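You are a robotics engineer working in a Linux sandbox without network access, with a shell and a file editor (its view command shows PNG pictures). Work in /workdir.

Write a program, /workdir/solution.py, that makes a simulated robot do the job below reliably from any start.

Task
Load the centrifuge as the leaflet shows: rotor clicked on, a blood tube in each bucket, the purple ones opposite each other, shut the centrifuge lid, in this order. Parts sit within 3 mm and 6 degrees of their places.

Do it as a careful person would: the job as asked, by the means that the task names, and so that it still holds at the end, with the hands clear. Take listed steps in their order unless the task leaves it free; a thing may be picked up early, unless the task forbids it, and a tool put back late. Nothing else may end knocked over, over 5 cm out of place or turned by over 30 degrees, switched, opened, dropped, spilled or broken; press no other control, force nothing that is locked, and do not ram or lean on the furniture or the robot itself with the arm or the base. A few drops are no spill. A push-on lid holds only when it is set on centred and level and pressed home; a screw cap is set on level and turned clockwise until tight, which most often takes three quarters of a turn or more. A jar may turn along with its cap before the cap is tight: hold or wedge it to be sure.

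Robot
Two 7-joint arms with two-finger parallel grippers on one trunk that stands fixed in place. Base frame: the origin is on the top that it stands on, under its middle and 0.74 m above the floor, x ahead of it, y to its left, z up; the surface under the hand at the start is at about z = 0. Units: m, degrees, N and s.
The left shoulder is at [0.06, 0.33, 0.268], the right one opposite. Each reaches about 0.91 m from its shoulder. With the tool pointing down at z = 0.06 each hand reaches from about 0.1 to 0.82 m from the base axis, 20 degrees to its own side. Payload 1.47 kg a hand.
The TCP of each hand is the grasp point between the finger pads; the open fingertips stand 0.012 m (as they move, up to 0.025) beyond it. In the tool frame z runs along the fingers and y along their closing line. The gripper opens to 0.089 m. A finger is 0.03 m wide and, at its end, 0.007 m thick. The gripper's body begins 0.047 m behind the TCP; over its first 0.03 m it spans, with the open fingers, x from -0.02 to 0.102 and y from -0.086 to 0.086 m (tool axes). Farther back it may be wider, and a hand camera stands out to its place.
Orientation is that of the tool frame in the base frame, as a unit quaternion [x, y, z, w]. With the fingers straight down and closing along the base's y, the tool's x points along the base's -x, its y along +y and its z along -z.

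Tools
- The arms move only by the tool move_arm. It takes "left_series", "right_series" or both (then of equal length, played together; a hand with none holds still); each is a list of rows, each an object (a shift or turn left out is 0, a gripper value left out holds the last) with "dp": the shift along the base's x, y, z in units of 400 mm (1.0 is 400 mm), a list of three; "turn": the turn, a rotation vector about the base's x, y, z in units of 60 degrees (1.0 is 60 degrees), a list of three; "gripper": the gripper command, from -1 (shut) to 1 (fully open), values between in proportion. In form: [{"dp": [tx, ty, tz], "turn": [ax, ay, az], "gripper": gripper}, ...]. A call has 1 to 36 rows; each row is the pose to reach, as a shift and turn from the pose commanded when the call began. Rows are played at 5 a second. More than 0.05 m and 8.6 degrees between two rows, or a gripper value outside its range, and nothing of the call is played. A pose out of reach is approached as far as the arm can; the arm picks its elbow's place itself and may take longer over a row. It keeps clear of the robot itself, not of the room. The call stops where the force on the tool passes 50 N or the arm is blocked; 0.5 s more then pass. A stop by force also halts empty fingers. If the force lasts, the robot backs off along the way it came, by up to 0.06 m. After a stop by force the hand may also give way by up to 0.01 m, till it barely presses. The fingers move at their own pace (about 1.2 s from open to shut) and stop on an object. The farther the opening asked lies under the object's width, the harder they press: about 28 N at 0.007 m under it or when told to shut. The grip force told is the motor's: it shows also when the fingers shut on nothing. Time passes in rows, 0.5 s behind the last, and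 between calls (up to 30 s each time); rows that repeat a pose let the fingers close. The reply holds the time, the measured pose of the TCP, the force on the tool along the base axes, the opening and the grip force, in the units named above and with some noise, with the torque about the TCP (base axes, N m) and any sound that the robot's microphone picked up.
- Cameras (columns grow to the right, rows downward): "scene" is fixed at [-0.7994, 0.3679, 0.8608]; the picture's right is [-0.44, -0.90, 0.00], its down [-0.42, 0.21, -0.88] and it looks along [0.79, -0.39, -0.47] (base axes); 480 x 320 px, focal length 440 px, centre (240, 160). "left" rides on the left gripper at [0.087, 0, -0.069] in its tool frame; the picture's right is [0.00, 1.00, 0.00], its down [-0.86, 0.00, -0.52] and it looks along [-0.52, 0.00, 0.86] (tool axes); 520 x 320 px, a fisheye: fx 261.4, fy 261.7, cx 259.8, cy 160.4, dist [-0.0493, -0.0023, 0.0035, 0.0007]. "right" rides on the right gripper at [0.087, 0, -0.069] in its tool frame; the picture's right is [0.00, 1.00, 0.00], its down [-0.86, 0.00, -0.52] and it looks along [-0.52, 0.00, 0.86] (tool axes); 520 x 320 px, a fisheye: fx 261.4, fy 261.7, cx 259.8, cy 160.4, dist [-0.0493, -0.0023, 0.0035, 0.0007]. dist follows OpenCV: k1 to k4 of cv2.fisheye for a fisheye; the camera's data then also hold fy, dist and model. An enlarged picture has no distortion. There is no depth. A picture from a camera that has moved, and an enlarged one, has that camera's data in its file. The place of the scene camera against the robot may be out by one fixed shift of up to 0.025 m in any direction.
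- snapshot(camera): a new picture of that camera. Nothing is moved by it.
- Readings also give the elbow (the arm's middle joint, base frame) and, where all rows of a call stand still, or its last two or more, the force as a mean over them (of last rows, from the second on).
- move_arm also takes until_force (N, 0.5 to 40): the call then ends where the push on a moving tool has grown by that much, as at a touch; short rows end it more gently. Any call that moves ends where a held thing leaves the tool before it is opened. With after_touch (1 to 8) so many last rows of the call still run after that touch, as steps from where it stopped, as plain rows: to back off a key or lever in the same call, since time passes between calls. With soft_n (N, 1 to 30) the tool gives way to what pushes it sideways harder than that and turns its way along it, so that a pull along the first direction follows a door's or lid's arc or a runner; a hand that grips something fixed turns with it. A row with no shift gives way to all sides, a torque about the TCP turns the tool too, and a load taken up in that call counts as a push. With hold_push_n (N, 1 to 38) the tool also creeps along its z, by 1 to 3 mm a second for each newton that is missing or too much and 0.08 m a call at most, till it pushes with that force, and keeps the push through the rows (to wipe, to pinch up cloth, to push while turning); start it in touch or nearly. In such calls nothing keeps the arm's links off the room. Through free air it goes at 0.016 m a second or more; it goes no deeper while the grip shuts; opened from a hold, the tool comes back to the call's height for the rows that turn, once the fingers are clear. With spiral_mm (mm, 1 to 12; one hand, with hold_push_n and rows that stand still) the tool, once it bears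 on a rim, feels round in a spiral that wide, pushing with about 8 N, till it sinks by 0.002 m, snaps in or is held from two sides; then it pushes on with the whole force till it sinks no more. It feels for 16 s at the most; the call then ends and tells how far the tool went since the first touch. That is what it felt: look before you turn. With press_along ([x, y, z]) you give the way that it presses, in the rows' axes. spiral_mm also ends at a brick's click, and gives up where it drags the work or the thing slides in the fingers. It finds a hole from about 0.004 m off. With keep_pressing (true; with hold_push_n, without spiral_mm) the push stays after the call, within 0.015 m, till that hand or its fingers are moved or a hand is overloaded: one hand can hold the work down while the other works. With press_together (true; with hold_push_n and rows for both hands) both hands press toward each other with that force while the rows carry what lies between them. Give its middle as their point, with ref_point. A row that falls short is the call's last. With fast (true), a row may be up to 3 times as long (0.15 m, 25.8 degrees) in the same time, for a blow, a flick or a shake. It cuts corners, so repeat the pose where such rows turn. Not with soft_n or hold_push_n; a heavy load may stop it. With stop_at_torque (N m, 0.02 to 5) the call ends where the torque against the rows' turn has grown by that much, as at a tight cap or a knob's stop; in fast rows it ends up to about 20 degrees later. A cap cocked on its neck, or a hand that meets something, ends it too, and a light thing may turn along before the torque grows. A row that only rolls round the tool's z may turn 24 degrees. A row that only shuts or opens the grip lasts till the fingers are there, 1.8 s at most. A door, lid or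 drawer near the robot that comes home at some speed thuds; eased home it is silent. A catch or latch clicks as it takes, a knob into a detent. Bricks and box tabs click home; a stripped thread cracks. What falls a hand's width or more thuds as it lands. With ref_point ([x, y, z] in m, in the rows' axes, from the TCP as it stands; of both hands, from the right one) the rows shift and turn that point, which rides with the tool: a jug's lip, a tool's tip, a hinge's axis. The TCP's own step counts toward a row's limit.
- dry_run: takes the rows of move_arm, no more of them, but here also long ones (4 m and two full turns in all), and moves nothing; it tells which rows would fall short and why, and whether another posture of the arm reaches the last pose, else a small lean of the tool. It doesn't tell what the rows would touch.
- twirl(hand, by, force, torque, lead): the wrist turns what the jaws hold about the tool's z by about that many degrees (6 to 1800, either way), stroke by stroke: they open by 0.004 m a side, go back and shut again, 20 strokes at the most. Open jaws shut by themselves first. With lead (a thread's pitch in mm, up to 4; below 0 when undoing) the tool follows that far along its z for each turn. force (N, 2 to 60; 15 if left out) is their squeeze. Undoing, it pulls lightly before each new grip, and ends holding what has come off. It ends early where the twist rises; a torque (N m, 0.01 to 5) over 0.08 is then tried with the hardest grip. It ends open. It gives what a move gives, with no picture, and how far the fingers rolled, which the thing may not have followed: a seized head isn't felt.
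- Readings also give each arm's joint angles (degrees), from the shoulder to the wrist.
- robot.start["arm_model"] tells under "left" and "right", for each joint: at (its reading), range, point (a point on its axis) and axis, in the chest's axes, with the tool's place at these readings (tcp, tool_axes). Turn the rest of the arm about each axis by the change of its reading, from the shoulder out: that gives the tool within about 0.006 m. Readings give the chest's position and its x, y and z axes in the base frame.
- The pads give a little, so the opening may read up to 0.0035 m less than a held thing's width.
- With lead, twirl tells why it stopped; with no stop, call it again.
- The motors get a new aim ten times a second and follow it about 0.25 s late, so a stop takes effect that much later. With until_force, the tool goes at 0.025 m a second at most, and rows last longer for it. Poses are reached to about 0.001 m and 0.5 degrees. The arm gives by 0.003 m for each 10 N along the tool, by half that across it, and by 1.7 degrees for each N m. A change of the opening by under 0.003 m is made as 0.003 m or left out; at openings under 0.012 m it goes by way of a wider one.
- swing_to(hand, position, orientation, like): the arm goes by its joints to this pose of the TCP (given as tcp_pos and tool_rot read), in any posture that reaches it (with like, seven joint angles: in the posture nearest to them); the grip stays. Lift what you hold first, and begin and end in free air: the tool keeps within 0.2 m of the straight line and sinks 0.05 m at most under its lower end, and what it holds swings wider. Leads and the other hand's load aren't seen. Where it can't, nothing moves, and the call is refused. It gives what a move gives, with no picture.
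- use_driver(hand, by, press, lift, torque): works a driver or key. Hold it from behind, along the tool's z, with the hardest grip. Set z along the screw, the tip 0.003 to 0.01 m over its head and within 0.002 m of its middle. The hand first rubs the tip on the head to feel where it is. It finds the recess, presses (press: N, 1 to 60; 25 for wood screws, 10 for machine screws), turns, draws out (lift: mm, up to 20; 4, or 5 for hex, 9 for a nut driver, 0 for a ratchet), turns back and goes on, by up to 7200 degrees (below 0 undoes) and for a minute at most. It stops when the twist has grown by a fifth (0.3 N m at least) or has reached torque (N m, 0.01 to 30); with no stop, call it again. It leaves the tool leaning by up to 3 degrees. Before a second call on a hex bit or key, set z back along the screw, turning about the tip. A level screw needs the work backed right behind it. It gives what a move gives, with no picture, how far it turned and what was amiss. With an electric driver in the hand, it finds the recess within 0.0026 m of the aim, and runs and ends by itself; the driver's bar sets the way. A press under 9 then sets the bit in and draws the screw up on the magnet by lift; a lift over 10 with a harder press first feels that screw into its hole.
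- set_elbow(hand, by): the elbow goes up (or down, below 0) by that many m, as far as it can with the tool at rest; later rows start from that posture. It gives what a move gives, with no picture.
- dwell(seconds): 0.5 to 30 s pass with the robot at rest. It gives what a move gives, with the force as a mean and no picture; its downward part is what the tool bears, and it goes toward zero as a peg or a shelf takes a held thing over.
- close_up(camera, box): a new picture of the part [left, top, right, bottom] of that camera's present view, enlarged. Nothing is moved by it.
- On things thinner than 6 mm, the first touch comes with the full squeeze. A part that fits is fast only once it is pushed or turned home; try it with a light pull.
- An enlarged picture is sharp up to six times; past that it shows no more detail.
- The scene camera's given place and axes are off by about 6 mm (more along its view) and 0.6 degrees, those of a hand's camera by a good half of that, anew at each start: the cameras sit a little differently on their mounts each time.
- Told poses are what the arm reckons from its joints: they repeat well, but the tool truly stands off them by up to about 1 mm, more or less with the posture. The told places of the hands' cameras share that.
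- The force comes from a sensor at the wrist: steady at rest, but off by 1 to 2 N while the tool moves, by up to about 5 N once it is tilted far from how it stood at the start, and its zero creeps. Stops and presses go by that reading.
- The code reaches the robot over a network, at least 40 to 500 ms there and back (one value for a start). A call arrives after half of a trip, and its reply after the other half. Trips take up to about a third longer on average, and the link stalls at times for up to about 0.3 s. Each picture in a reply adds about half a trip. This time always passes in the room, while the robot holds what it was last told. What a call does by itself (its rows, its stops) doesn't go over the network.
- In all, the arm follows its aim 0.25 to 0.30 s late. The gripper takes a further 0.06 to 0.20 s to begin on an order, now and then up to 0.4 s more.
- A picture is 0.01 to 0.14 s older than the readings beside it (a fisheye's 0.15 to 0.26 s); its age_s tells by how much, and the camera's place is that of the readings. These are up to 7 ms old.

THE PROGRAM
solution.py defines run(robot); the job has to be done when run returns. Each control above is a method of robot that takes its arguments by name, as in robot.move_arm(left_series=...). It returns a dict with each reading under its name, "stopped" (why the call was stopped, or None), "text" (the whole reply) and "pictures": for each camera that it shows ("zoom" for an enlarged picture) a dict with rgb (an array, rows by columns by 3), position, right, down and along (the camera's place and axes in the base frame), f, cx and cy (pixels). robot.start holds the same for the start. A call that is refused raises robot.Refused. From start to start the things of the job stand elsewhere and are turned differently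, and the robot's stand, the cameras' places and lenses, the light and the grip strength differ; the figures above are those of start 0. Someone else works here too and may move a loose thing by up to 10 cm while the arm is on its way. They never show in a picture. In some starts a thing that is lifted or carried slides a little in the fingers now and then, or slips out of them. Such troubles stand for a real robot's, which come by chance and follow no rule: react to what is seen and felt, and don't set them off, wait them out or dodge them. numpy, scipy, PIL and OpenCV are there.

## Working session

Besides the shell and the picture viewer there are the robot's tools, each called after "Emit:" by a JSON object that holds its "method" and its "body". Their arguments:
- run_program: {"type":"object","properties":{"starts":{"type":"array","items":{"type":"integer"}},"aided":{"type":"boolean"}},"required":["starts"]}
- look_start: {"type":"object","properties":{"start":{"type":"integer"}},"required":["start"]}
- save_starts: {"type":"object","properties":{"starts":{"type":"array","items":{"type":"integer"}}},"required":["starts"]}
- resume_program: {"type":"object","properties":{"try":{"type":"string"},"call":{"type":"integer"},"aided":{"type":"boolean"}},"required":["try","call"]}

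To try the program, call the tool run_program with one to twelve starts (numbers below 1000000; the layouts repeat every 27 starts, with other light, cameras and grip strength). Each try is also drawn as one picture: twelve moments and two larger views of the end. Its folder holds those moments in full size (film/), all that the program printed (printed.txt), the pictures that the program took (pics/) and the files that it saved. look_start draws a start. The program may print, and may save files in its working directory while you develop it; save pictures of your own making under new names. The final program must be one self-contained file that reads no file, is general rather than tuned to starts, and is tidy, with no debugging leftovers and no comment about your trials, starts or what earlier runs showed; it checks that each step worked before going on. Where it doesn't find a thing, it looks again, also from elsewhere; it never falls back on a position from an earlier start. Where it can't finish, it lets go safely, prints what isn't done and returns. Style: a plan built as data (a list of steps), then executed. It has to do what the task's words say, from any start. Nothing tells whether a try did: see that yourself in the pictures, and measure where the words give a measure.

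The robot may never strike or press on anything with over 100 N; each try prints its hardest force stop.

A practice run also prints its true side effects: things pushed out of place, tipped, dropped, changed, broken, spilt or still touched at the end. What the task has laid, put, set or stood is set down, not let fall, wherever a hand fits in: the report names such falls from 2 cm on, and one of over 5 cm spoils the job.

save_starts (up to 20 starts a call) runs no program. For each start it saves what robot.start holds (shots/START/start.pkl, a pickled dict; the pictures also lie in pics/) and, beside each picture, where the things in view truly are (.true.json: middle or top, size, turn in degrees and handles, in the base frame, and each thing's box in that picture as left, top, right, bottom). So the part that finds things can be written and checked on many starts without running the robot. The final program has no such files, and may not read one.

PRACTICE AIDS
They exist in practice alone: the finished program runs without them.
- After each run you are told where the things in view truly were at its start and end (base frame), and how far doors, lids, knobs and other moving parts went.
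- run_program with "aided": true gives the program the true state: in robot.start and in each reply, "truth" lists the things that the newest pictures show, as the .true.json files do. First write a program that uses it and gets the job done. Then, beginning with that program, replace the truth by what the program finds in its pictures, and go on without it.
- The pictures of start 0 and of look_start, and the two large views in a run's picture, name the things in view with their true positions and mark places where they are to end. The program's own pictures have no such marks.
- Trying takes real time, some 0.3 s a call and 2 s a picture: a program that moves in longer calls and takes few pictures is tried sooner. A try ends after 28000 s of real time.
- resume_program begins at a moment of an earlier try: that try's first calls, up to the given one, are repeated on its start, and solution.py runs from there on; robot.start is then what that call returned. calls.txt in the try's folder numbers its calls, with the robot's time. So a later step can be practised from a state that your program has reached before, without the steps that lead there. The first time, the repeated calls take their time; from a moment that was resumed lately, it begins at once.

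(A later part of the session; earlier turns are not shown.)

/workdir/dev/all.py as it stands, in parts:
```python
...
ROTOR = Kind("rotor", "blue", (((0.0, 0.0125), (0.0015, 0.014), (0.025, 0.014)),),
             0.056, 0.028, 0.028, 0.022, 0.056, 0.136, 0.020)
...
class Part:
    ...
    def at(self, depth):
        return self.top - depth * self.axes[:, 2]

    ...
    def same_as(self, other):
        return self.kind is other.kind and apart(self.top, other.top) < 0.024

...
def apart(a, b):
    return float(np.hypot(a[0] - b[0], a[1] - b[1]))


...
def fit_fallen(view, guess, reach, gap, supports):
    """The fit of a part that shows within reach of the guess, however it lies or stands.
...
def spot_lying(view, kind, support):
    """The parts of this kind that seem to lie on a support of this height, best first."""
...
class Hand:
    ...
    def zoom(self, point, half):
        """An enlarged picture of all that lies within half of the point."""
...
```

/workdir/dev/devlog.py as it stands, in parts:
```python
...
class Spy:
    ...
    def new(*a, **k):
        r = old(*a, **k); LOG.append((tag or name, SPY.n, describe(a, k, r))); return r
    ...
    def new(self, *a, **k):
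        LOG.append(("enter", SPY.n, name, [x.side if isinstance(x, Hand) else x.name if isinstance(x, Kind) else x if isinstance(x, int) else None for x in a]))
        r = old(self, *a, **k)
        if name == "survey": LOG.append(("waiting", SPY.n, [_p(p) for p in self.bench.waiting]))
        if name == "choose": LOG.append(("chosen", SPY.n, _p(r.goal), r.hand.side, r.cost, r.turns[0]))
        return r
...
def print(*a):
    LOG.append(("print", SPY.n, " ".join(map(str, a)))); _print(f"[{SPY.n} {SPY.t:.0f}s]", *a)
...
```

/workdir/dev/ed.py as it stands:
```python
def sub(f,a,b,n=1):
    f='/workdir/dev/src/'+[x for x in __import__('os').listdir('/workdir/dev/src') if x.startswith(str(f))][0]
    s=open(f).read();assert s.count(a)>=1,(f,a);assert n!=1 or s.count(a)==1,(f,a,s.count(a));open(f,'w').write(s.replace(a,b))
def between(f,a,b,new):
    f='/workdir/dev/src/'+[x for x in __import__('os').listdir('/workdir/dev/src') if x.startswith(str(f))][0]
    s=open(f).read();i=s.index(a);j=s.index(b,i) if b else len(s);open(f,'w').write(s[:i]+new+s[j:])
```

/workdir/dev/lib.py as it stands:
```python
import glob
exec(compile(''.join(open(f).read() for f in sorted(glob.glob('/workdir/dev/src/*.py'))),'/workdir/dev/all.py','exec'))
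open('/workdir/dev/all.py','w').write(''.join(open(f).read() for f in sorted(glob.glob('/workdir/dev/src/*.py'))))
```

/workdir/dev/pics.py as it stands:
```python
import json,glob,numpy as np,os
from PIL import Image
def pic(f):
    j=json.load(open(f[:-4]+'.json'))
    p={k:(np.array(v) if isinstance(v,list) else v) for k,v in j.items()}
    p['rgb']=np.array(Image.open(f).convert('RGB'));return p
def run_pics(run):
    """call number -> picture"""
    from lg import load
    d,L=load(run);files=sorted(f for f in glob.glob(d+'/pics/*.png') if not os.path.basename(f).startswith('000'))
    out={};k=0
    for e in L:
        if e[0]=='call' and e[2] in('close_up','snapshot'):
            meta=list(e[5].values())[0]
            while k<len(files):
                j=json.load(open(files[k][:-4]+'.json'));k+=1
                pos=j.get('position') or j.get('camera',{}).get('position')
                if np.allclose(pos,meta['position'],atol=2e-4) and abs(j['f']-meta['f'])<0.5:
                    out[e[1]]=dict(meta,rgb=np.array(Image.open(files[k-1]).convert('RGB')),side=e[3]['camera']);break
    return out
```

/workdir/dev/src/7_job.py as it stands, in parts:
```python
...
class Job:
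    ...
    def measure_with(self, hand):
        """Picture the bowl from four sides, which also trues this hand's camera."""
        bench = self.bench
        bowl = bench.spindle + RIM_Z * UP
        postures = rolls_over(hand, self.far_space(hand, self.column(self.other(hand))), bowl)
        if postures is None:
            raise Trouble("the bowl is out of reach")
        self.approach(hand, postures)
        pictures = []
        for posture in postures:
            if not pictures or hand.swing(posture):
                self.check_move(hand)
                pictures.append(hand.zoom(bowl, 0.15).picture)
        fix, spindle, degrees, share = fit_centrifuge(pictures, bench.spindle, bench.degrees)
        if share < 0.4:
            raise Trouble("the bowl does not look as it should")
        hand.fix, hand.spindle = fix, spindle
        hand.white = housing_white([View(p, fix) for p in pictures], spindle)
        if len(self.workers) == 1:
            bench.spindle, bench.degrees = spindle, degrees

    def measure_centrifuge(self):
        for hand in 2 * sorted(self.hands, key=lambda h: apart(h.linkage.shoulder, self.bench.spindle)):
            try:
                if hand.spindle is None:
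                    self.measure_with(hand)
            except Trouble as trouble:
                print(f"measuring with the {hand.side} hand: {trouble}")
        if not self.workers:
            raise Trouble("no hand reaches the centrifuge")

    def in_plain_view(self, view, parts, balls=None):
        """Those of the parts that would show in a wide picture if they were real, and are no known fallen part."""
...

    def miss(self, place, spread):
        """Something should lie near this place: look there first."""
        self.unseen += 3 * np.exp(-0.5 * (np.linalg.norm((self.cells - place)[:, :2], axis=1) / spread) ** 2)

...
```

```bash
cd /workdir/dev; python3 lg.py 26:3042 165 215 | cut -c1-220; cat ../runs/026_start3042/printed.txt | cut -c1-200
```

```text
165 255s l move_ [511.5 85.8 181.6] F[-0.1 -0.2 0.1] g26.8 7r [0 0 110] 
166 257s l swing [401.3 163.4 540.9] F[-0.1 0.5 0.1] g26.8 q[23 -4 2 67 0 117 14] dq3 
167 261s l swing [329.6 -107.4 330.5] F[0.1 -0.3 -0.1] g26.8 q[51 7 8 92 -1 81 -136] dq8 
168 262s l swing [352.0 -145.2 233.9] F[-0.3 -0.2 0.7] g26.8 q[56 17 2 94 -1 69 -136] dq2 
169 close_up left
   fit bucket held [352.9 -144.2 225.7] d [0.0 0.0 -0.1] tilt 0.0 share 0.73
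170 264s l move_ [352.0 -145.2 234.0] F[0.2 -0.4 0.6] g26.8 1r [-0 -0 0] 
171 268s l move_ [351.3 -146.4 162.4] F[-1.3 -2.6 2.0] g26.8 18r [0 0 -72]until_force=8 soft_n=3 
172 271s l move_ [351.4 -146.1 127.7] F[-1.0 -1.1 1.3] g26.8 13r [0 0 -49]until_force=8 soft_n=3 STOP stopped in row 12  
173 272s l move_ [351.4 -146.2 127.7] F[-0.5 -0.6 0.8] g26.8 1r  
174 273s l move_ [351.4 -146.1 127.6] F[0.1 0.1 0.2] g38.0 1r  
175 274s l move_ [351.2 -146.0 214.6] F[0.0 0.2 0.7] g38.0 4r [0 0 87] 
176 close_up left
   fit bucket up [352.3 -145.2 118.0] d [-0.1 -0.1 0.0] tilt 0.0 share 0.70
   chosen bucket [166 -287] left 4.9 lean -6
177 283s l move_ [351.1 -146.0 214.9] F[0.0 0.0 0.5] g40.8 1r  
178 284s l swing [290.6 -178.0 330.6] F[0.0 0.0 0.4] g40.8 q[67 16 -2 80 0 84 -136] dq2 
179 287s l swing [241.5 -244.9 236.1] F[0.1 -0.1 0.6] g40.8 q[72 28 -1 78 4 75 -35] dq1 
180 290s l swing [179.4 -288.7 134.9] F[0.3 0.1 0.3] g40.8 q[78 38 -1 78 7 66 67] dq1 
181 snapshot left
   waiting re[238 84]1.0 re[269 -19]1.0 re[236 16]1.0 re[202 48]1.0 pu[305 9]1.0 pu[272 44]1.0 re[217 32]0.9 re[188 62]0.6 bu[166 -287]0.8 bu[267 103]0.4 re[316 -328]1.0 re[588 -274]0.4 bu[307 94]0.4 bu[227 -274]0.4
182 close_up left
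   fit bucket up [166.1 -287.1 64.0] d [0.0 0.0 0.0] tilt 0.0 share 0.00
183 close_up left
   fit bucket fallen [123.1 -230.4 13.7] d [-45.7 39.4 0.0] tilt 174.0 share 0.75
184 close_up left
   fit bucket up [225.7 -278.5 104.0] d [0.0 0.0 0.0] tilt 0.0 share 0.00
   fit bucket fallen [171.3 -236.2 13.7] d [-51.4 37.8 0.0] tilt 173.9 share 0.66
   chosen bucket [171 -236] left 12.1 lean 44
185 294s l move_ [179.6 -288.7 135.1] F[0.6 -0.1 0.3] g44.8 1r  
186 297s r swing [-189.1 -267.5 607.7] F[-0.5 0.2 0.0] g38.4 q[93 -37 42 70 2 124 100] dq3 
187 300s l swing [175.7 -237.1 255.3] F[-0.6 -1.4 0.4] g44.8 q[81 2 1 124 -62 27 67] dq1 
188 302s l swing [152.4 -210.2 169.3] F[-0.8 -1.6 0.7] g44.8 q[83 6 1 131 -83 25 128] dq1 
189 303s l swing [176.1 -236.9 135.2] F[-1.3 -1.2 0.4] g44.8 q[81 15 0 124 -90 23 128] dq0 
190 snapshot left
   waiting re[238 84]1.0 re[269 -19]1.0 re[236 16]1.0 re[202 48]1.0 pu[305 9]1.0 pu[272 44]1.0 re[217 32]0.9 re[188 62]0.6 bu[267 103]0.4 re[316 -328]0.7 re[588 -274]0.4 bu[307 94]0.4 bu[171 -236]1.0 bu[173 -249]0.5 bu[1
191 close_up left
   fit bucket up [209.2 -258.5 64.0] d [0.0 0.0 0.0] tilt 0.0 share 0.00
   fit bucket up [171.0 -251.4 64.0] d [-3.7 -2.0 0.0] tilt 0.0 share 0.37
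   fit bucket up [176.2 -243.5 104.0] d [0.0 0.0 0.0] tilt 0.0 share 0.00
   fit bucket up [206.2 -251.1 104.0] d [0.0 0.0 0.0] tilt 0.0 share 0.00
   fit bucket fallen [171.5 -235.7 13.7] d [0.1 0.5 0.0] tilt 0.5 share 0.79
192 dry_run None
193 305s l move_ [176.6 -236.6 134.8] F[-1.0 -2.0 0.6] g44.8 1r [0 1 -0] 
194 310s l move_ [176.6 -237.1 43.6] F[-0.3 -1.8 1.4] g44.8 20r [0 0 -98]until_force=6 STOP stopped in row 20  
195 310s l move_ [176.9 -235.5 43.8] F[-1.2 -1.7 1.3] g44.8 1r  
196 312s l move_ [176.9 -234.1 134.8] F[-1.0 -1.2 0.8] g44.8 4r [0 1 91] 
197 snapshot left
   waiting re[238 84]1.0 re[269 -19]1.0 re[236 16]1.0 re[202 48]1.0 pu[305 9]1.0 pu[272 44]1.0 re[217 32]0.9 re[188 62]0.6 bu[267 103]0.4 re[316 -328]0.4 re[588 -274]0.4 bu[307 94]0.4 bu[144 -236]0.4 bu[211 -260]0.8 bu[1
198 close_up left
   fit bucket up [144.6 -233.2 64.0] d [0.0 0.0 0.0] tilt 0.0 share 0.00
   fit bucket up [173.1 -242.2 104.0] d [0.0 0.0 0.0] tilt 0.0 share 0.00
   fit bucket fallen [122.3 -229.8 13.7] d [-49.8 34.1 0.0] tilt 168.2 share 0.64
199 close_up left
   fit bucket up [209.2 -258.4 64.0] d [0.0 0.0 0.0] tilt 0.0 share 0.00
   fit bucket up [204.6 -251.0 104.0] d [0.0 0.0 0.0] tilt 0.0 share 0.00
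   fit bucket fallen [170.5 -236.0 13.7] d [-52.3 40.5 0.0] tilt 173.8 share 0.81
  ## hang a bucket in ring 5: the fingers missed the bucket
   chosen bucket [170 -236] left 13.8 lean 44
200 316s l move_ [176.9 -234.4 135.1] F[-1.0 -1.3 0.7] g44.8 1r  
201 317s l swing [175.8 -236.6 135.4] F[-1.0 -1.5 0.8] g44.8 q[80 15 1 124 -89 23 128] dq1 
202 snapshot left
   waiting re[238 84]1.0 re[269 -19]1.0 re[236 16]1.0 re[202 48]1.0 pu[305 9]1.0 pu[272 44]1.0 re[217 32]0.9 re[188 62]0.6 bu[267 103]0.4 re[588 -274]0.4 bu[307 94]0.4 bu[170 -236]1.0 bu[173 -251]0.5 bu[145 -237]0.3
203 close_up left
   fit bucket up [210.6 -261.6 64.0] d [0.0 0.0 0.0] tilt 0.0 share 0.00
   fit bucket up [172.7 -250.5 64.0] d [-0.5 -0.9 0.0] tilt 0.0 share 0.36
   fit bucket up [206.1 -215.1 64.0] d [0.0 0.0 0.0] tilt 0.0 share 0.00
   fit bucket up [176.2 -243.7 104.0] d [0.0 0.0 0.0] tilt 0.0 share 0.00
   fit bucket up [207.7 -252.5 104.0] d [0.0 0.0 0.0] tilt 0.0 share 0.00
   fit bucket up [200.2 -216.5 104.0] d [0.0 0.0 0.0] tilt 0.0 share 0.00
   fit bucket fallen [171.0 -236.0 13.7] d [0.5 0.0 0.0] tilt 0.0 share 0.80
204 dry_run None
205 319s l move_ [176.0 -236.6 135.4] F[-1.1 -1.3 0.8] g44.8 1r [1 -0 -0] 
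206 324s l move_ [175.6 -236.7 43.5] F[-0.8 -1.2 2.4] g44.8 20r [0 0 -98]until_force=6 STOP stopped in row 20  
207 325s l move_ [175.6 -236.6 43.4] F[-0.4 -1.4 2.3] g44.8 1r  
208 326s l move_ [176.2 -235.6 134.4] F[-0.5 -1.4 0.4] g44.8 4r [0 0 92] 
209 snapshot left
   waiting re[238 84]1.0 re[269 -19]1.0 re[236 16]1.0 re[202 48]1.0 pu[305 9]1.0 pu[272 44]1.0 re[217 32]0.9 re[188 62]0.6 bu[267 103]0.4 re[588 -274]0.4 bu[307 94]0.4 bu[145 -237]0.4 bu[211 -260]0.8 bu[175 -250]0.5
210 close_up left
   fit bucket up [174.7 -249.2 64.0] d [1.6 0.5 0.0] tilt 0.0 share 0.40
   fit bucket up [144.7 -234.4 64.0] d [0.0 0.0 0.0] tilt 0.0 share 0.00
   fit bucket up [176.1 -243.7 104.0] d [0.0 0.0 0.0] tilt 0.0 share 0.00
   fit bucket fallen [122.8 -230.0 14.1] d [-57.0 37.8 0.4] tilt 168.3 share 0.66
211 close_up left
   fit bucket up [210.7 -261.3 64.0] d [0.0 0.0 0.0] tilt 0.0 share 0.00
   fit bucket up [206.2 -251.1 104.0] d [0.0 0.0 0.0] tilt 0.0 share 0.00
   fit bucket fallen [170.9 -236.0 13.7] d [-52.1 39.5 0.0] tilt 173.8 share 0.83
  ## hang a bucket in ring 5: the fingers missed the bucket
  > search
212 331s l swing [197.2 -102.0 375.0] F[-1.1 -1.3 0.0] g44.8 q[84 -19 6 124 -44 66 127] dq5 
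213 333s l swing [32.8 162.3 430.7] F[-0.1 -0.6 1.1] g44.8 q[92 -53 3 123 2 110 124] dq7 
214 334s l swing [-234.1 197.6 552.7] F[0.3 -0.7 0.8] g44.8 q[114 -26 31 84 2 109 126] dq5 
215 336s r swing [165.3 -114.6 430.3] F[-0.4 -0.3 -0.3] g38.4 q[59 -41 2 118 2 103 138] dq5 
[149 232s] DROP bucket [ 0.226 -0.295  0.182]
[150 233s] hang a bucket in ring 4: the bucket slipped out of the fingers
[199 312s] hang a bucket in ring 5: the fingers missed the bucket
[211 326s] hang a bucket in ring 5: the fingers missed the bucket
[275 428s] hang a bucket in ring 5: the fingers missed the bucket
[312 486s] hang a bucket in ring 5: the fingers missed the bucket
[339 532s] hang a bucket in ring 5: the fingers missed the bucket
[393 620s] hang a bucket in ring 5: the fingers missed the bucket
[394 629s] Not done: hang a bucket in ring 5; hang a bucket in ring 6; put a red tube in bucket 2; put a red tube in bucket 3; put a red tube in bucket 5; put a red tube in bucket 6; put a purple tube
[394 629s] real 1294s cpu 118s
```

```bash
cd /workdir/dev; cat fv.py | head -40; ls ../runs/026_start3042/pics | sed -n 1,400p | grep -E "^(18|19|20)[0-9]" | tr '\n' ' '; python3 fv.py 26:3042 183 191 198 199
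```

```text
"""overlay logged fits on their pictures: fv.py RUN call call ..."""
import sys
from lib import *
from pics import *
from lg import load
KINDS={k.name:k for k in STOCK}
def part(d): return Part(KINDS[d['kind']],d['top'],d['axes'],d['score'])
def views(run):
    d,L=load(run);P=run_pics(run);cal={};out={};last=None
    for e in L:
        if e[0]=='call' and e[1] in P: last=P[e[1]]['side']
        if e[0]=='fit_centrifuge': cal[last]=dict(fix=e[2][0])
        if e[0]=='fit_part': cal[last]['white']=e[2]['white']
    for n,p in P.items():
        c=cal.get(p['side'],{});out[n]=View(p,c.get('fix',np.zeros(6)),c.get('white',np.ones(3)))
    return L,out
def draw(v,parts,txt='',size=400,gamma=0.7):
    im=(255*(v.picture['rgb']/255.)**gamma).astype(np.uint8).copy()
    for p,col in parts:
        P=[outline_marks(v,p)[0]]+([ring_marks(v,p)[0]] if p.kind is ROTOR else [])
        for u in v.project(np.vstack(P)): cv2.circle(im,(int((u[0]-.5)*16),int((u[1]-.5)*16)),14,col,-1,cv2.LINE_AA,4)
    im=cv2.resize(im,(size,int(size*im.shape[0]/im.shape[1])),interpolation=cv2.INTER_AREA)
    im=np.pad(im,((0,size-im.shape[0]),(0,0),(0,0)))
    cv2.putText(im,txt,(4,16),0,0.5,(255,255,0));return im
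def sheet(ims,cols=5,f='/workdir/v/m1.png'):
    cols=min(cols,len(ims))
    while len(ims)%cols: ims.append(ims[0]*0)
    Image.fromarray(np.vstack([np.hstack(ims[i:i+cols]) for i in range(0,len(ims),cols)])).save(f)
if __name__=='__main__':
    L,V=views(sys.argv[1]);ims=[]
    for n in map(int,sys.argv[2:]):
        n=max(k for k in V if k<=n)
        F=[e[2] for e in L if e[0]=='fit_part' and e[1]==n]
        ims.append(draw(V[n],[(part(f['seen']),(0,255,0)) for f in F],f"{n} "+' '.join(f"{f['share']:.2f}" for f in F)))
    sheet(ims)
184_zoom.json 184_zoom.png 191_left.json 191_left.png 192_zoom.json 192_zoom.png 202_zoom.json 202_zoom.png 
```

View /workdir/v/m1.png

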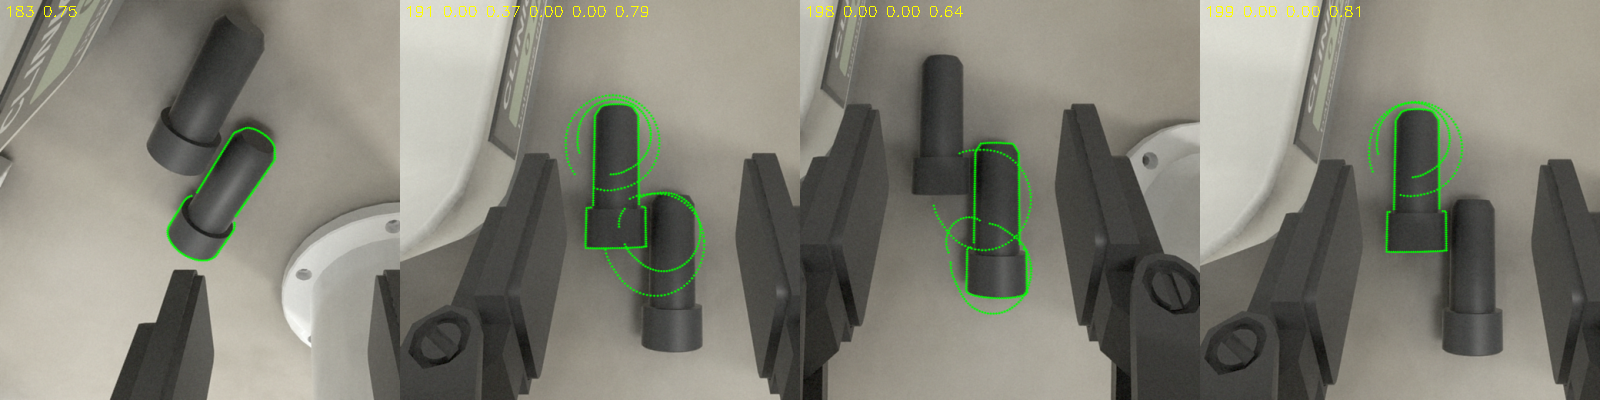

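```bash
cd /workdir/dev; ls ../runs/026_start3042/pics | wc -l;  ls ../runs/026_start3042/pics | grep png | tr '\n' ' '; ls ../runs/026_start3042 ../runs/026_start3042/film; cat pics.py
```

```text
252
000_left.png 000_right.png 000_scene.png 002_zoom.png 005_zoom.png 007_zoom.png 010_zoom.png 016_zoom.png 018_zoom.png 021_zoom.png 023_zoom.png 030_right.png 033_right.png 034_zoom.png 044_zoom.png 059_zoom.png 064_right.png 065_zoom.png 075_zoom.png 084_zoom.png 094_left.png 095_zoom.png 105_right.png 106_zoom.png 116_zoom.png 124_zoom.png 133_left.png 134_zoom.png 144_right.png 145_zoom.png 154_zoom.png 162_zoom.png 170_left.png 171_zoom.png 184_zoom.png 191_left.png 192_zoom.png 202_zoom.png 210_zoom.png 216_left.png 217_zoom.png 218_zoom.png 219_zoom.png 226_left.png 227_zoom.png 233_left.png 234_zoom.png 235_zoom.png 238_left.png 239_zoom.png 246_left.png 247_zoom.png 248_zoom.png 255_right.png 256_zoom.png 257_zoom.png 258_zoom.png 265_left.png 266_zoom.png 269_left.png 276_right.png 278_right.png 282_right.png 283_zoom.png 284_zoom.png 285_zoom.png 287_right.png 289_right.png 290_zoom.png 291_zoom.png 292_zoom.png 297_right.png 298_zoom.png 307_left.png 308_zoom.png 315_left.png 316_zoom.png 317_zoom.png 325_right.png 326_zoom.png 330_right.png 331_zoom.png 335_right.png 336_zoom.png 347_left.png 348_zoom.png 354_left.png 355_zoom.png 356_zoom.png 360_left.png 361_zoom.png 362_zoom.png 365_left.png 366_zoom.png 368_left.png 369_zoom.png 370_zoom.png 376_left.png 377_zoom.png 384_left.png 385_zoom.png 393_right.png 394_zoom.png 395_zoom.png 396_zoom.png 400_right.png 401_zoom.png 402_zoom.png 403_zoom.png 405_right.png 406_zoom.png 408_right.png 411_right.png 412_zoom.png 413_zoom.png 415_right.png 416_zoom.png 418_right.png 419_zoom.png 424_right.png 425_zoom.png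 432_left.png 433_zoom.png 440_left.png 441_zoom.png 442_zoom.png ../runs/026_start3042:
calls.txt
film
film.png
log.pkl
pics
printed.txt
solution.py

../runs/026_start3042/film:
00_0s.png
01_24s.png
02_58s.png
03_82s.png
04_108s.png
05_155s.png
06_193s.png
07_271s.png
08_336s.png
09_426s.png
10_585s.png
11_629s.png
import json,glob,numpy as np,os
from PIL import Image
def pic(f):
    j=json.load(open(f[:-4]+'.json'))
    p={k:(np.array(v) if isinstance(v,list) else v) for k,v in j.items()}
    p['rgb']=np.array(Image.open(f).convert('RGB'));return p
def run_pics(run):
    """call number -> picture"""
    from lg import load
    d,L=load(run);files=sorted(f for f in glob.glob(d+'/pics/*.png') if not os.path.basename(f).startswith('000'))
    out={};k=0
    for e in L:
        if e[0]=='call' and e[2] in('close_up','snapshot'):
            meta=list(e[5].values())[0]
            while k<len(files):
                j=json.load(open(files[k][:-4]+'.json'));k+=1
                pos=j.get('position') or j.get('camera',{}).get('position')
                if np.allclose(pos,meta['position'],atol=2e-4) and abs(j['f']-meta['f'])<0.5:
                    out[e[1]]=dict(meta,rgb=np.array(Image.open(files[k-1]).convert('RGB')),side=e[3]['camera']);break
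    return out
```

```bash
cd /workdir/dev; for s in 3036 3032 3025 3023 3029; do echo == $s; cat ../runs/026_start$s/printed.txt | cut -c1-130; done; python3 lg.py 26:3032 | grep -E "chosen|fallen|##|> search" | cut -c1-120 | awk 'NR>3' | head -70
```

```text
== 3036
[114 202s] DROP bucket [ 0.23  -0.013  0.277]
[115 204s] hang a bucket in ring 3: the bucket slipped out of the fingers
[197 341s] hang a bucket in ring 6: the bucket slipped out of the fingers
[330 560s] DROP purple tube [0.163 0.228 0.276]
[331 561s] put a purple tube in bucket 1: the purple tube slipped out of the fingers
[401 690s] put a purple tube in bucket 4: no purple tube found within reach
[441 771s] put a purple tube in bucket 4: no purple tube found within reach
[540 951s] put a purple tube in bucket 4: no purple tube could be taken where it seemed to be
[727 1308s] put a purple tube in bucket 4: no purple tube found within reach
[782 1433s] put a purple tube in bucket 4: no purple tube found within reach
[816 1500s] put a purple tube in bucket 4: no purple tube found within reach
[816 1500s] Not done: put a purple tube in bucket 4; shut the lid
[816 1500s] real 3033s cpu 176s
== 3032
[151 253s] DROP bucket [0.21  0.052 0.268]
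[152 254s] hang a bucket in ring 5: the bucket slipped out of the fingers
[357 578s] hang a bucket in ring 6: no bucket could be taken where it seemed to be
[563 908s] hang a bucket in ring 6: no bucket could be taken where it seemed to be
[766 1274s] hang a bucket in ring 6: no bucket found within reach
[814 1374s] hang a bucket in ring 6: no bucket found within reach
[911 1563s] hang a bucket in ring 6: no bucket found within reach
[1019 1786s] hang a bucket in ring 6: no bucket found within reach
[1020 1789s] Not done: hang a bucket in ring 6; put a red tube in bucket 2; put a red tube in bucket 3; put a red tube in bucket 5
[1020 1789s] real 3729s cpu 429s
== 3025
[207 330s] DROP bucket [0.171 0.22  0.224]
[208 332s] hang a bucket in ring 6: the bucket slipped out of the fingers
[350 529s] hang a bucket in ring 6: no bucket could be taken where it seemed to be
[406 624s] hang a bucket in ring 6: no bucket found within reach
[616 975s] hang a bucket in ring 6: no bucket found within reach
[676 1097s] hang a bucket in ring 6: no bucket found within reach
[723 1201s] hang a bucket in ring 6: no bucket found within reach
[723 1201s] Not done: hang a bucket in ring 6; put a red tube in bucket 2; put a red tube in bucket 3; put a red tube in bucket 5;
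[723 1201s] real 2481s cpu 306s
== 3023
[166 248s] DROP bucket [ 0.388 -0.003  0.226]
[167 250s] hang a bucket in ring 5: the bucket slipped out of the fingers
[236 342s] hang a bucket in ring 6: no free way for the right arm
[276 407s] DROP bucket [0.419 0.108 0.233]
[277 408s] hang a bucket in ring 6: the bucket slipped out of the fingers
[510 775s] The centrifuge is loaded and shut.
[510 775s] real 1631s cpu 75s
== 3029
[129 207s] DROP bucket [ 0.108 -0.083  0.26 ]
[130 208s] hang a bucket in ring 4: the bucket slipped out of the fingers
[317 470s] DROP purple tube [ 0.303 -0.016  0.267]
[318 472s] put a purple tube in bucket 4: the purple tube slipped out of the fingers
[377 587s] The centrifuge is loaded and shut.
[377 587s] real 1332s cpu 30s
   chosen bucket [148 140] right 2.7 lean 0
   chosen bucket [76 -145] right 2.9 lean -8
   chosen bucket [1 -127] right 2.6 lean 8
   chosen bucket [79 100] right 0.8 lean 0Traceback (most recent call last):
  File "/workdir/dev/lg.py", line 34, in <module>
    a=[x for x in sys.argv[1:] if x!='-b'];show(a[0],*map(int,a[1:]),brief='-b' in sys.argv)
                                           ~~~~^^^^^^^^^^^^^^^^^^^^^^^^^^^^^^^^^^^^^^^^^^^^^
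  File "/workdir/dev/lg.py", line 15, in show
    h=kw.get('hand') or [k[:-7] for k in kw if k.endswith('_series')][0]
                        ~~~~~~~~~~~~~~~~~~~~~~~~~~~~~~~~~~~~~~~~~~~~~^^^
IndexError: list index out of range
```

```bash
cd /workdir/dev; cat lg.py; sed -i "s/h=kw.get('hand') or \[k\[:-7\] for k in kw if k.endswith('_series')\]\[0\]/h=kw.get('hand') or ([k[:-7] for k in kw if k.endswith('_series')]+['left'])[0]/" lg.py; python3 lg.py 26:3036 183 199 | cut -c1-170
```

```text
import sys,pickle,glob,numpy as np
from scipy.spatial.transform import Rotation as R
def load(run):
    r,_,s=str(run).partition(':');d=glob.glob(f'/workdir/runs/{int(r):03d}_start{s or "*"}')[0];return d,pickle.load(open(d+'/log.pkl','rb'))
def f(v,k=1,n=0): return '['+' '.join(f'{x*k:.{n}f}' for x in v)+']'
def show(run,a=0,b=10**9,brief=False):
    d,L=load(run)
    for e in L:
        if not a<=e[1]<=b: continue
        if e[0]=='call':
            _,n,name,kw,r,p=e
            if name in('close_up','snapshot','dry_run'):
                if not brief: print(n,name,kw.get('camera'))
                continue
            h=kw.get('hand') or [k[:-7] for k in kw if k.endswith('_series')][0]
            extra=[l for l in r['text'].split('\n') if not l.startswith(('t:','left_','right_','chest','left joints','right joints','stopped in row'))]
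            if brief and not(r['stopped'] or extra): continue
            s=f"{n} {r['t']:.0f}s {h[0]} {name[:5]} {f(r[h+'_tcp_pos'],1000,1)} F{f(r[h+'_ft_force'],1,1)} g{r[h+'_finger_gap']*1000:.1f}"
            if name=='swing_to': s+=f" q{f(r[h+'_joint angles'])} dq{np.abs(np.array(r[h+'_joint angles'])-kw['like']).max():.0f}"
            else:
                rows=kw[h+'_series'];s+=f" {len(rows)}r "+(f(rows[-1]['dp'],400) if 'dp' in rows[-1] else '')+' '.join(f'{k}={v}' for k,v in kw.items() if not k.endswith('series'))
            if r['stopped']: s+=' STOP '+(r['stopped'][:18] if 'as was asked' in r['stopped'] else r['stopped'][:150])
            print(s,' | '.join(extra)[:260])
        elif e[0]=='fit_part':
            x=e[2];print('   fit',x['guess']['kind'],x['free'],f(x['seen']['top'],1000,1),'d',f(x['seen']['top']-x['guess']['top'],1000,1),f"tilt {np.degrees(np.arccos(min(1,x['seen']['axes'][:,2]@x['guess']['axes'][:,2]))):.1f} share {x['share']:.2f}")
        elif e[0]=='fit_centrifuge': print('   cal',f(e[2][0][:3],1000,1),f(e[2][0][3:],57.3,2),f(e[2][1],1000,1),round(e[2][2],2),round(e[2][3],2))
        elif e[0]=='waiting': print('   waiting',' '.join(f"{p['kind'][:2]}{f(p['top'][:2],1000)}{p['score']:.1f}" for p in e[2]))
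        elif e[0]=='chosen': print('   chosen',e[2]['kind'],f(e[2]['top'][:2],1000),e[3],round(e[4],1),'lean',round(np.degrees(np.arcsin(e[5][2,0]))))
        elif e[0]=='enter':
            if e[2] in('search','shut_lid','set_down'): print('  >',e[2])
        elif e[0]=='refused': print(e[1],'REFUSED',e[2],f(e[3].get('like',[])),e[4][:300])
        else: print('  ##',e[2][:200])
if __name__=='__main__':
    a=[x for x in sys.argv[1:] if x!='-b'];show(a[0],*map(int,a[1:]),brief='-b' in sys.argv)
183 close_up right
   fit bucket fallen [153.4 115.4 13.3] d [45.4 49.4 -0.4] tilt 171.1 share 0.42
184 close_up right
   fit bucket up [192.4 147.6 64.0] d [0.0 0.0 0.0] tilt 0.0 share 0.00
   fit bucket up [191.0 117.7 104.0] d [0.0 0.0 0.0] tilt 0.0 share 0.00
   fit bucket fallen [157.9 122.4 13.7] d [0.0 0.0 0.0] tilt 0.0 share 0.00
   chosen bucket [301 -49] right 7.6 lean 45
185 318s r move_ [121.9 -98.2 329.9] F[-0.2 -0.2 0.3] g44.8 1r  
186 322s r swing [174.7 -59.8 260.4] F[-0.2 -0.1 0.7] g44.8 q[59 -22 0 132 10 86 -29] dq1 
187 325s r swing [297.5 -47.7 185.0] F[-0.3 -0.1 0.5] g44.8 q[34 5 -5 123 33 86 -147] dq5 
188 326s r swing [297.5 -47.7 134.4] F[-0.6 0.0 0.4] g44.8 q[28 10 2 126 34 79 -147] dq2 
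189 snapshot right
   waiting re[138 136]1.0 re[110 94]1.0 re[167 175]1.0 re[66 125]1.0 re[399 565]0.5 pu[128 204]1.0 pu[97 161]1.0 re[180 160]0.6 bu[565 482]0.4 bu[571 421]0.3 bu[592 448]0
190 close_up right
   fit bucket up [284.3 -40.6 64.0] d [0.0 0.0 0.0] tilt 0.0 share 0.00
   fit bucket up [254.3 -31.1 64.0] d [0.0 0.0 0.0] tilt 0.0 share 0.00
   fit bucket up [284.3 -41.3 104.0] d [0.0 0.0 0.0] tilt 0.0 share 0.00
   fit bucket fallen [299.3 -49.4 13.7] d [-2.1 -0.3 0.4] tilt 0.3 share 0.97
191 dry_run None
192 329s r move_ [295.3 -48.3 135.0] F[-0.1 0.0 0.4] g44.8 1r [-2 -0 0] 
193 334s r move_ [294.9 -48.4 32.1] F[-0.2 -0.1 0.6] g44.8 22r [0 0 -103]until_force=6 
194 335s r move_ [294.9 -48.4 32.1] F[-0.1 -0.3 0.8] g26.8 1r  
195 338s r move_ [295.2 -48.1 200.4] F[-0.3 -0.5 0.0] g26.8 9r [0 0 168] 
196 340s r swing [326.8 -5.3 210.8] F[-1.1 0.6 1.1] g0.0 q[28 4 6 119 32 79 -111] dq82 STOP stopped (right hand): the held thing left the tool; the commanded pose is now 
197 341s r move_ [326.8 -6.6 210.4] F[0.0 -0.5 0.5] g0.0 1r  
  ## hang a bucket in ring 6: the bucket slipped out of the fingers
198 342s l move_ [-111.9 132.3 609.4] F[0.3 -0.2 -0.9] g50.4 1r  
199 344s r swing [455.8 -227.9 404.2] F[0.0 -0.4 0.4] g0.0 q[19 -14 -13 105 16 88 -112] dq0 
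```

```bash
cd /workdir/dev; python3 lg.py 26:3032 150 1020 | grep -E "chosen|fallen" | cut -c1-100 | awk '/fallen/{ if ($NF>0.5) print; next} {print}' | head -60
```

```text
Traceback (most recent call last):
  File "/workdir/dev/lg.py", line 34, in <module>
    a=[x for x in sys.argv[1:] if x!='-b'];show(a[0],*map(int,a[1:]),brief='-b' in sys.argv)
                                           ~~~~^^^^^^^^^^^^^^^^^^^^^^^^^^^^^^^^^^^^^^^^^^^^^
  File "/workdir/dev/lg.py", line 21, in show
    rows=kw[h+'_series'];s+=f" {len(rows)}r "+(f(rows[-1]['dp'],400) if 'dp' in rows[-1] else '')+' '.join(f'{k}={v}' for k,v in kw.items() if not k.endswith('series'))
         ~~^^^^^^^^^^^^^
KeyError: 'left_series'
```

```bash
cd /workdir/dev; sed -i "s/if name in('close_up','snapshot','dry_run'):/if name in('close_up','snapshot','dry_run','dwell'):/" lg.py; python3 lg.py 26:3032 150 1020 | grep -E "chosen|fallen" | cut -c1-100 | awk '/fallen/{ if ($NF>0.5) print; next} {print}' | awk '{k=$0; if(k==p) c++; else {if(p!="") print p, (c>1?"x"c:""); p=k;c=1}} END{print p}' | head -70
```

```text
   chosen bucket [418 84] left 3.0 lean -8 
   fit bucket fallen [257.1 28.4 59.7] d [-20.7 3.7 46.0] tilt 2.5 share 0.83 
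   chosen bucket [497 -458] right 3.9 lean 0 
   fit bucket fallen [322.8 -1.8 13.3] d [-7.6 -1.9 -0.4] tilt 1.3 share 0.65 
   chosen bucket [176 -132] right 3.0 lean 0 
   fit bucket fallen [226.2 5.2 14.1] d [-40.0 51.3 0.4] tilt 174.0 share 0.56 
   fit bucket fallen [257.1 30.4 59.3] d [-7.2 -2.9 45.6] tilt 12.4 share 0.74 
   chosen bucket [155 11] right 3.1 lean 0 
   chosen bucket [280 86] right 5.5 lean 0 
   fit bucket fallen [257.8 30.4 59.3] d [54.0 18.4 45.6] tilt 82.2 share 0.60 
   fit bucket fallen [290.0 51.2 13.7] d [-38.1 54.9 0.0] tilt 172.0 share 0.61 
   fit bucket fallen [258.1 29.1 59.3] d [-9.7 2.7 45.6] tilt 2.5 share 0.79 
   chosen bucket [154 6] right 3.1 lean 0 
   fit bucket fallen [258.9 29.2 59.3] d [18.0 39.9 45.6] tilt 62.4 share 0.65 
   chosen bucket [168 -50] left 2.5 lean 0 
   fit bucket fallen [198.2 -16.0 54.1] d [-70.5 31.9 40.4] tilt 173.9 share 0.53 
   fit bucket fallen [258.0 27.1 59.3] d [57.8 -45.6 45.6] tilt 102.4 share 0.55 
   chosen bucket [118 -74] right 2.8 lean 0 
   chosen bucket [134 -93] right 2.8 lean 0 
   chosen bucket [204 -93] left 3.1 lean 8 
   fit bucket fallen [211.2 40.7 14.1] d [-20.5 -1.1 0.4] tilt 17.5 share 0.51 
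   chosen bucket [265 113] left 4.4 lean 0 
   chosen bucket [181 -23] left 2.4 lean 0 
   fit bucket fallen [227.2 -121.5 53.3] d [53.9 32.4 39.6] tilt 171.9 share 0.53 
   fit bucket fallen [258.1 30.5 59.3] d [43.0 -7.7 45.6] tilt 82.4 share 0.59 
   fit bucket fallen [186.2 -15.4 53.7] d [10.1 6.8 40.0] tilt 3.6 share 0.53 
   fit bucket fallen [258.1 28.7 59.3] d [42.9 7.3 45.6] tilt 72.3 share 0.65 
   fit bucket fallen [259.3 128.6 53.7] d [-23.2 64.0 40.0] tilt 171.0 share 0.60 
   chosen bucket [259 129] right 14.2 lean 44 
   chosen bucket [324 26] left 5.0 lean 0 
   fit bucket fallen [282.1 60.1 13.3] d [2.9 -5.8 -0.4] tilt 0.8 share 0.55 
   fit bucket fallen [311.7 20.4 13.3] d [-16.0 16.1 -0.4] tilt 0.6 share 0.55 
   fit bucket fallen [307.0 62.4 53.7] d [-19.5 65.1 40.0] tilt 170.8 share 0.57 
   chosen bucket [307 62] left 27.7 lean 0 
   fit bucket fallen [246.5 120.3 14.1] d [-38.7 54.5 0.4] tilt 170.3 share 0.53 
   fit bucket fallen [258.1 29.7 59.3] d [5.2 -27.4 45.6] tilt 2.6 share 0.75 
   fit bucket fallen [295.2 81.5 53.7] d [11.1 24.9 40.0] tilt 0.2 share 0.61 
   fit bucket fallen [324.0 41.8 53.3] d [-3.0 38.8 39.6] tilt 0.2 share 0.55 
   chosen bucket [324 42] right 26.3 lean -15 
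   chosen bucket [239 72] right 11.1 lean -8 
   fit bucket fallen [305.1 70.7 54.1] d [22.4 10.5 40.4] tilt 0.1 share 0.54 
   fit bucket fallen [327.5 -22.1 53.7] d [44.0 11.8 40.0] tilt 172.8 share 0.55 
   chosen bucket [217 -132] right 3.4 lean -8 
   fit bucket fallen [206.7 31.3 14.1] d [-51.2 66.0 0.4] tilt 174.0 share 0.62 
   chosen bucket [207 -101] right 2.8 lean 0 
   fit bucket fallen [258.2 27.7 59.7] d [46.0 -56.7 46.0] tilt 32.6 share 0.59 
   fit bucket fallen [214.0 15.9 14.1] d [9.7 -11.2 0.4] tilt 2.8 share 0.69 
   chosen bucket [208 -153] right 4.7 lean 18 
   chosen bucket [265 44] right 9.2 lean 0 
   fit bucket fallen [257.1 29.7 59.3] d [-11.0 39.1 45.6] tilt 12.5 share 0.59 
   chosen bucket [195 -167] right 5.1 lean -18 
   chosen bucket [157 -38] right 2.7 lean 0 
   chosen bucket [251 94] right 9.9 lean 0 
   fit bucket fallen [260.2 27.3 59.7] d [81.1 -38.2 46.0] tilt 102.4 share 0.57 
   chosen bucket [392 -358] right 5.8 lean -8 
   chosen bucket [155 13] right 4.1 lean 0 
   chosen bucket [389 -358] right 6.9 lean 18 
   chosen bucket [134 -159] left 3.5 lean 0
```

View /workdir/runs/026_start3032/film/11_1789s.png

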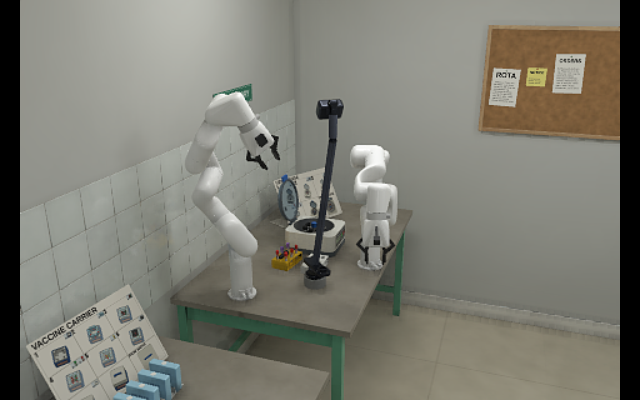

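```bash
cd /workdir/dev; python3 lg.py 26:3036 330 816 | grep -E "chosen|fallen|##" | cut -c1-100 | awk '/fallen/{ if ($NF>0.45) print; next} {print}' | head -50
```

```text
  ## DROP purple tube [0.163 0.228 0.276]
  ## put a purple tube in bucket 1: the purple tube slipped out of the fingers
   chosen purple tube [131 203] right 2.8 lean -18
   fit purple tube fallen [109.4 280.5 7.4] d [2.0 1.1 -0.1] tilt 1.8 share 0.72
  ## put a purple tube in bucket 4: no purple tube found within reach
   fit purple tube fallen [109.4 272.1 7.5] d [-9.7 1.0 -0.0] tilt 145.9 share 0.70
   fit purple tube fallen [111.9 283.7 7.4] d [-0.5 -1.2 -0.1] tilt 10.9 share 0.58
  ## put a purple tube in bucket 4: no purple tube found within reach
   chosen purple tube [142 216] right 2.8 lean -8
   chosen purple tube [169 242] right 2.3 lean 0
   chosen purple tube [88 209] right 3.8 lean -18
   fit purple tube fallen [109.9 282.1 7.4] d [-5.7 17.2 -0.1] tilt 95.5 share 0.51
   chosen purple tube [111 215] right 3.6 lean -8
   chosen purple tube [110 204] right 2.9 lean -8
   chosen purple tube [151 218] right 3.5 lean 0
   chosen purple tube [97 256] right 7.9 lean -20
   chosen purple tube [117 207] right 4.1 lean 0
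  ## put a purple tube in bucket 4: no purple tube could be taken where it seemed to be
   fit purple tube fallen [112.8 279.3 7.5] d [-4.6 -8.8 0.0] tilt 101.5 share 0.48
   fit purple tube fallen [132.9 273.6 7.4] d [6.6 -0.6 -0.1] tilt 13.2 share 0.54
   chosen purple tube [215 220] right 3.6 lean 0
   chosen purple tube [133 233] right 5.1 lean 8
   chosen purple tube [176 187] right 2.3 lean 0
   chosen purple tube [197 201] right 1.7 lean 0
   fit purple tube fallen [108.0 271.6 7.6] d [-15.9 1.3 0.1] tilt 145.9 share 0.81
   chosen purple tube [-3 208] right 2.0 lean 8
   fit purple tube fallen [114.7 282.3 7.6] d [5.5 -4.1 0.1] tilt 11.8 share 0.62
   chosen purple tube [214 184] right 1.1 lean 0
  ## put a purple tube in bucket 4: no purple tube found within reach
  ## put a purple tube in bucket 4: no purple tube found within reach
  ## put a purple tube in bucket 4: no purple tube found within reach
  ## Not done: put a purple tube in bucket 4; shut the lid
```

```bash
cd /workdir/dev; cat ed.py; cat > /tmp/e.py <<'EOF'
from ed import *
between(7,'''        bench = self.bench
        guesses = [] if kind is ROTOR''','''    def miss(self''','''        bench, found = self.bench, []
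        guesses = [] if kind is ROTOR else self.in_plain_view(view, spot_lying(view, kind, 0.0))
        for _ in range(3):
            if not guesses:
                break
            middle = guesses[0].at(kind.length / 2)
            seen, share = fit_fallen(hand.zoom(middle, 0.08), guesses[0], 0.02, hand.gap, bench.supports)
            guesses = [p for p in guesses if apart(p.at(kind.length / 2), middle) > 0.04]
            if share > 0.55 and seen.fallen:
                found = [p for p in found if not p.same_as(seen)] + [replace(seen, score=1.0)]
                bench.waiting = found + [p for p in bench.waiting if p.kind is not kind
                                         or all(apart(p.top, new.top) > 0.1 for new in found)]
                guesses = self.in_plain_view(view, guesses)

''')
sub(7,'''        except Trouble as trouble:
            print(f"{step.words}: {trouble}")''','''        except (Trouble, ValueError, job.robot.Refused) as trouble:
            print(f"{step.words}: {trouble}")''')
EOF
PYTHONPATH=. python3 /tmp/e.py; sed -n '/def hunt/,/def miss/p' src/7_job.py; awk 'length>118 {print FILENAME":"FNR": "length}' src/*.py; awk '{print length}' src/*.py | sort -n | tail -1; awk 'length>110' src/*.py | wc -l
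```

```text
def sub(f,a,b,n=1):
    f='/workdir/dev/src/'+[x for x in __import__('os').listdir('/workdir/dev/src') if x.startswith(str(f))][0]
    s=open(f).read();assert s.count(a)>=1,(f,a);assert n!=1 or s.count(a)==1,(f,a,s.count(a));open(f,'w').write(s.replace(a,b))
def between(f,a,b,new):
    f='/workdir/dev/src/'+[x for x in __import__('os').listdir('/workdir/dev/src') if x.startswith(str(f))][0]
    s=open(f).read();i=s.index(a);j=s.index(b,i) if b else len(s);open(f,'w').write(s[:i]+new+s[j:])
    def hunt(self, hand, view, kind):
        """Look closely at what may be a fallen part of this kind in the hand's last wide picture."""
        bench, found = self.bench, []
        guesses = [] if kind is ROTOR else self.in_plain_view(view, spot_lying(view, kind, 0.0))
        for _ in range(3):
            if not guesses:
                break
            middle = guesses[0].at(kind.length / 2)
            seen, share = fit_fallen(hand.zoom(middle, 0.08), guesses[0], 0.02, hand.gap, bench.supports)
            guesses = [p for p in guesses if apart(p.at(kind.length / 2), middle) > 0.04]
            if share > 0.55 and seen.fallen:
                found = [p for p in found if not p.same_as(seen)] + [replace(seen, score=1.0)]
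                bench.waiting = found + [p for p in bench.waiting if p.kind is not kind
                                         or all(apart(p.top, new.top) > 0.1 for new in found)]
                guesses = self.in_plain_view(view, guesses)

    def miss(self, place, spread):
src/2_arm.py:38: 120
src/3_see.py:234: 119
src/3_see.py:258: 123
src/5_bench.py:74: 120
src/7_job.py:2: 119
src/7_job.py:90: 123
123
43
```

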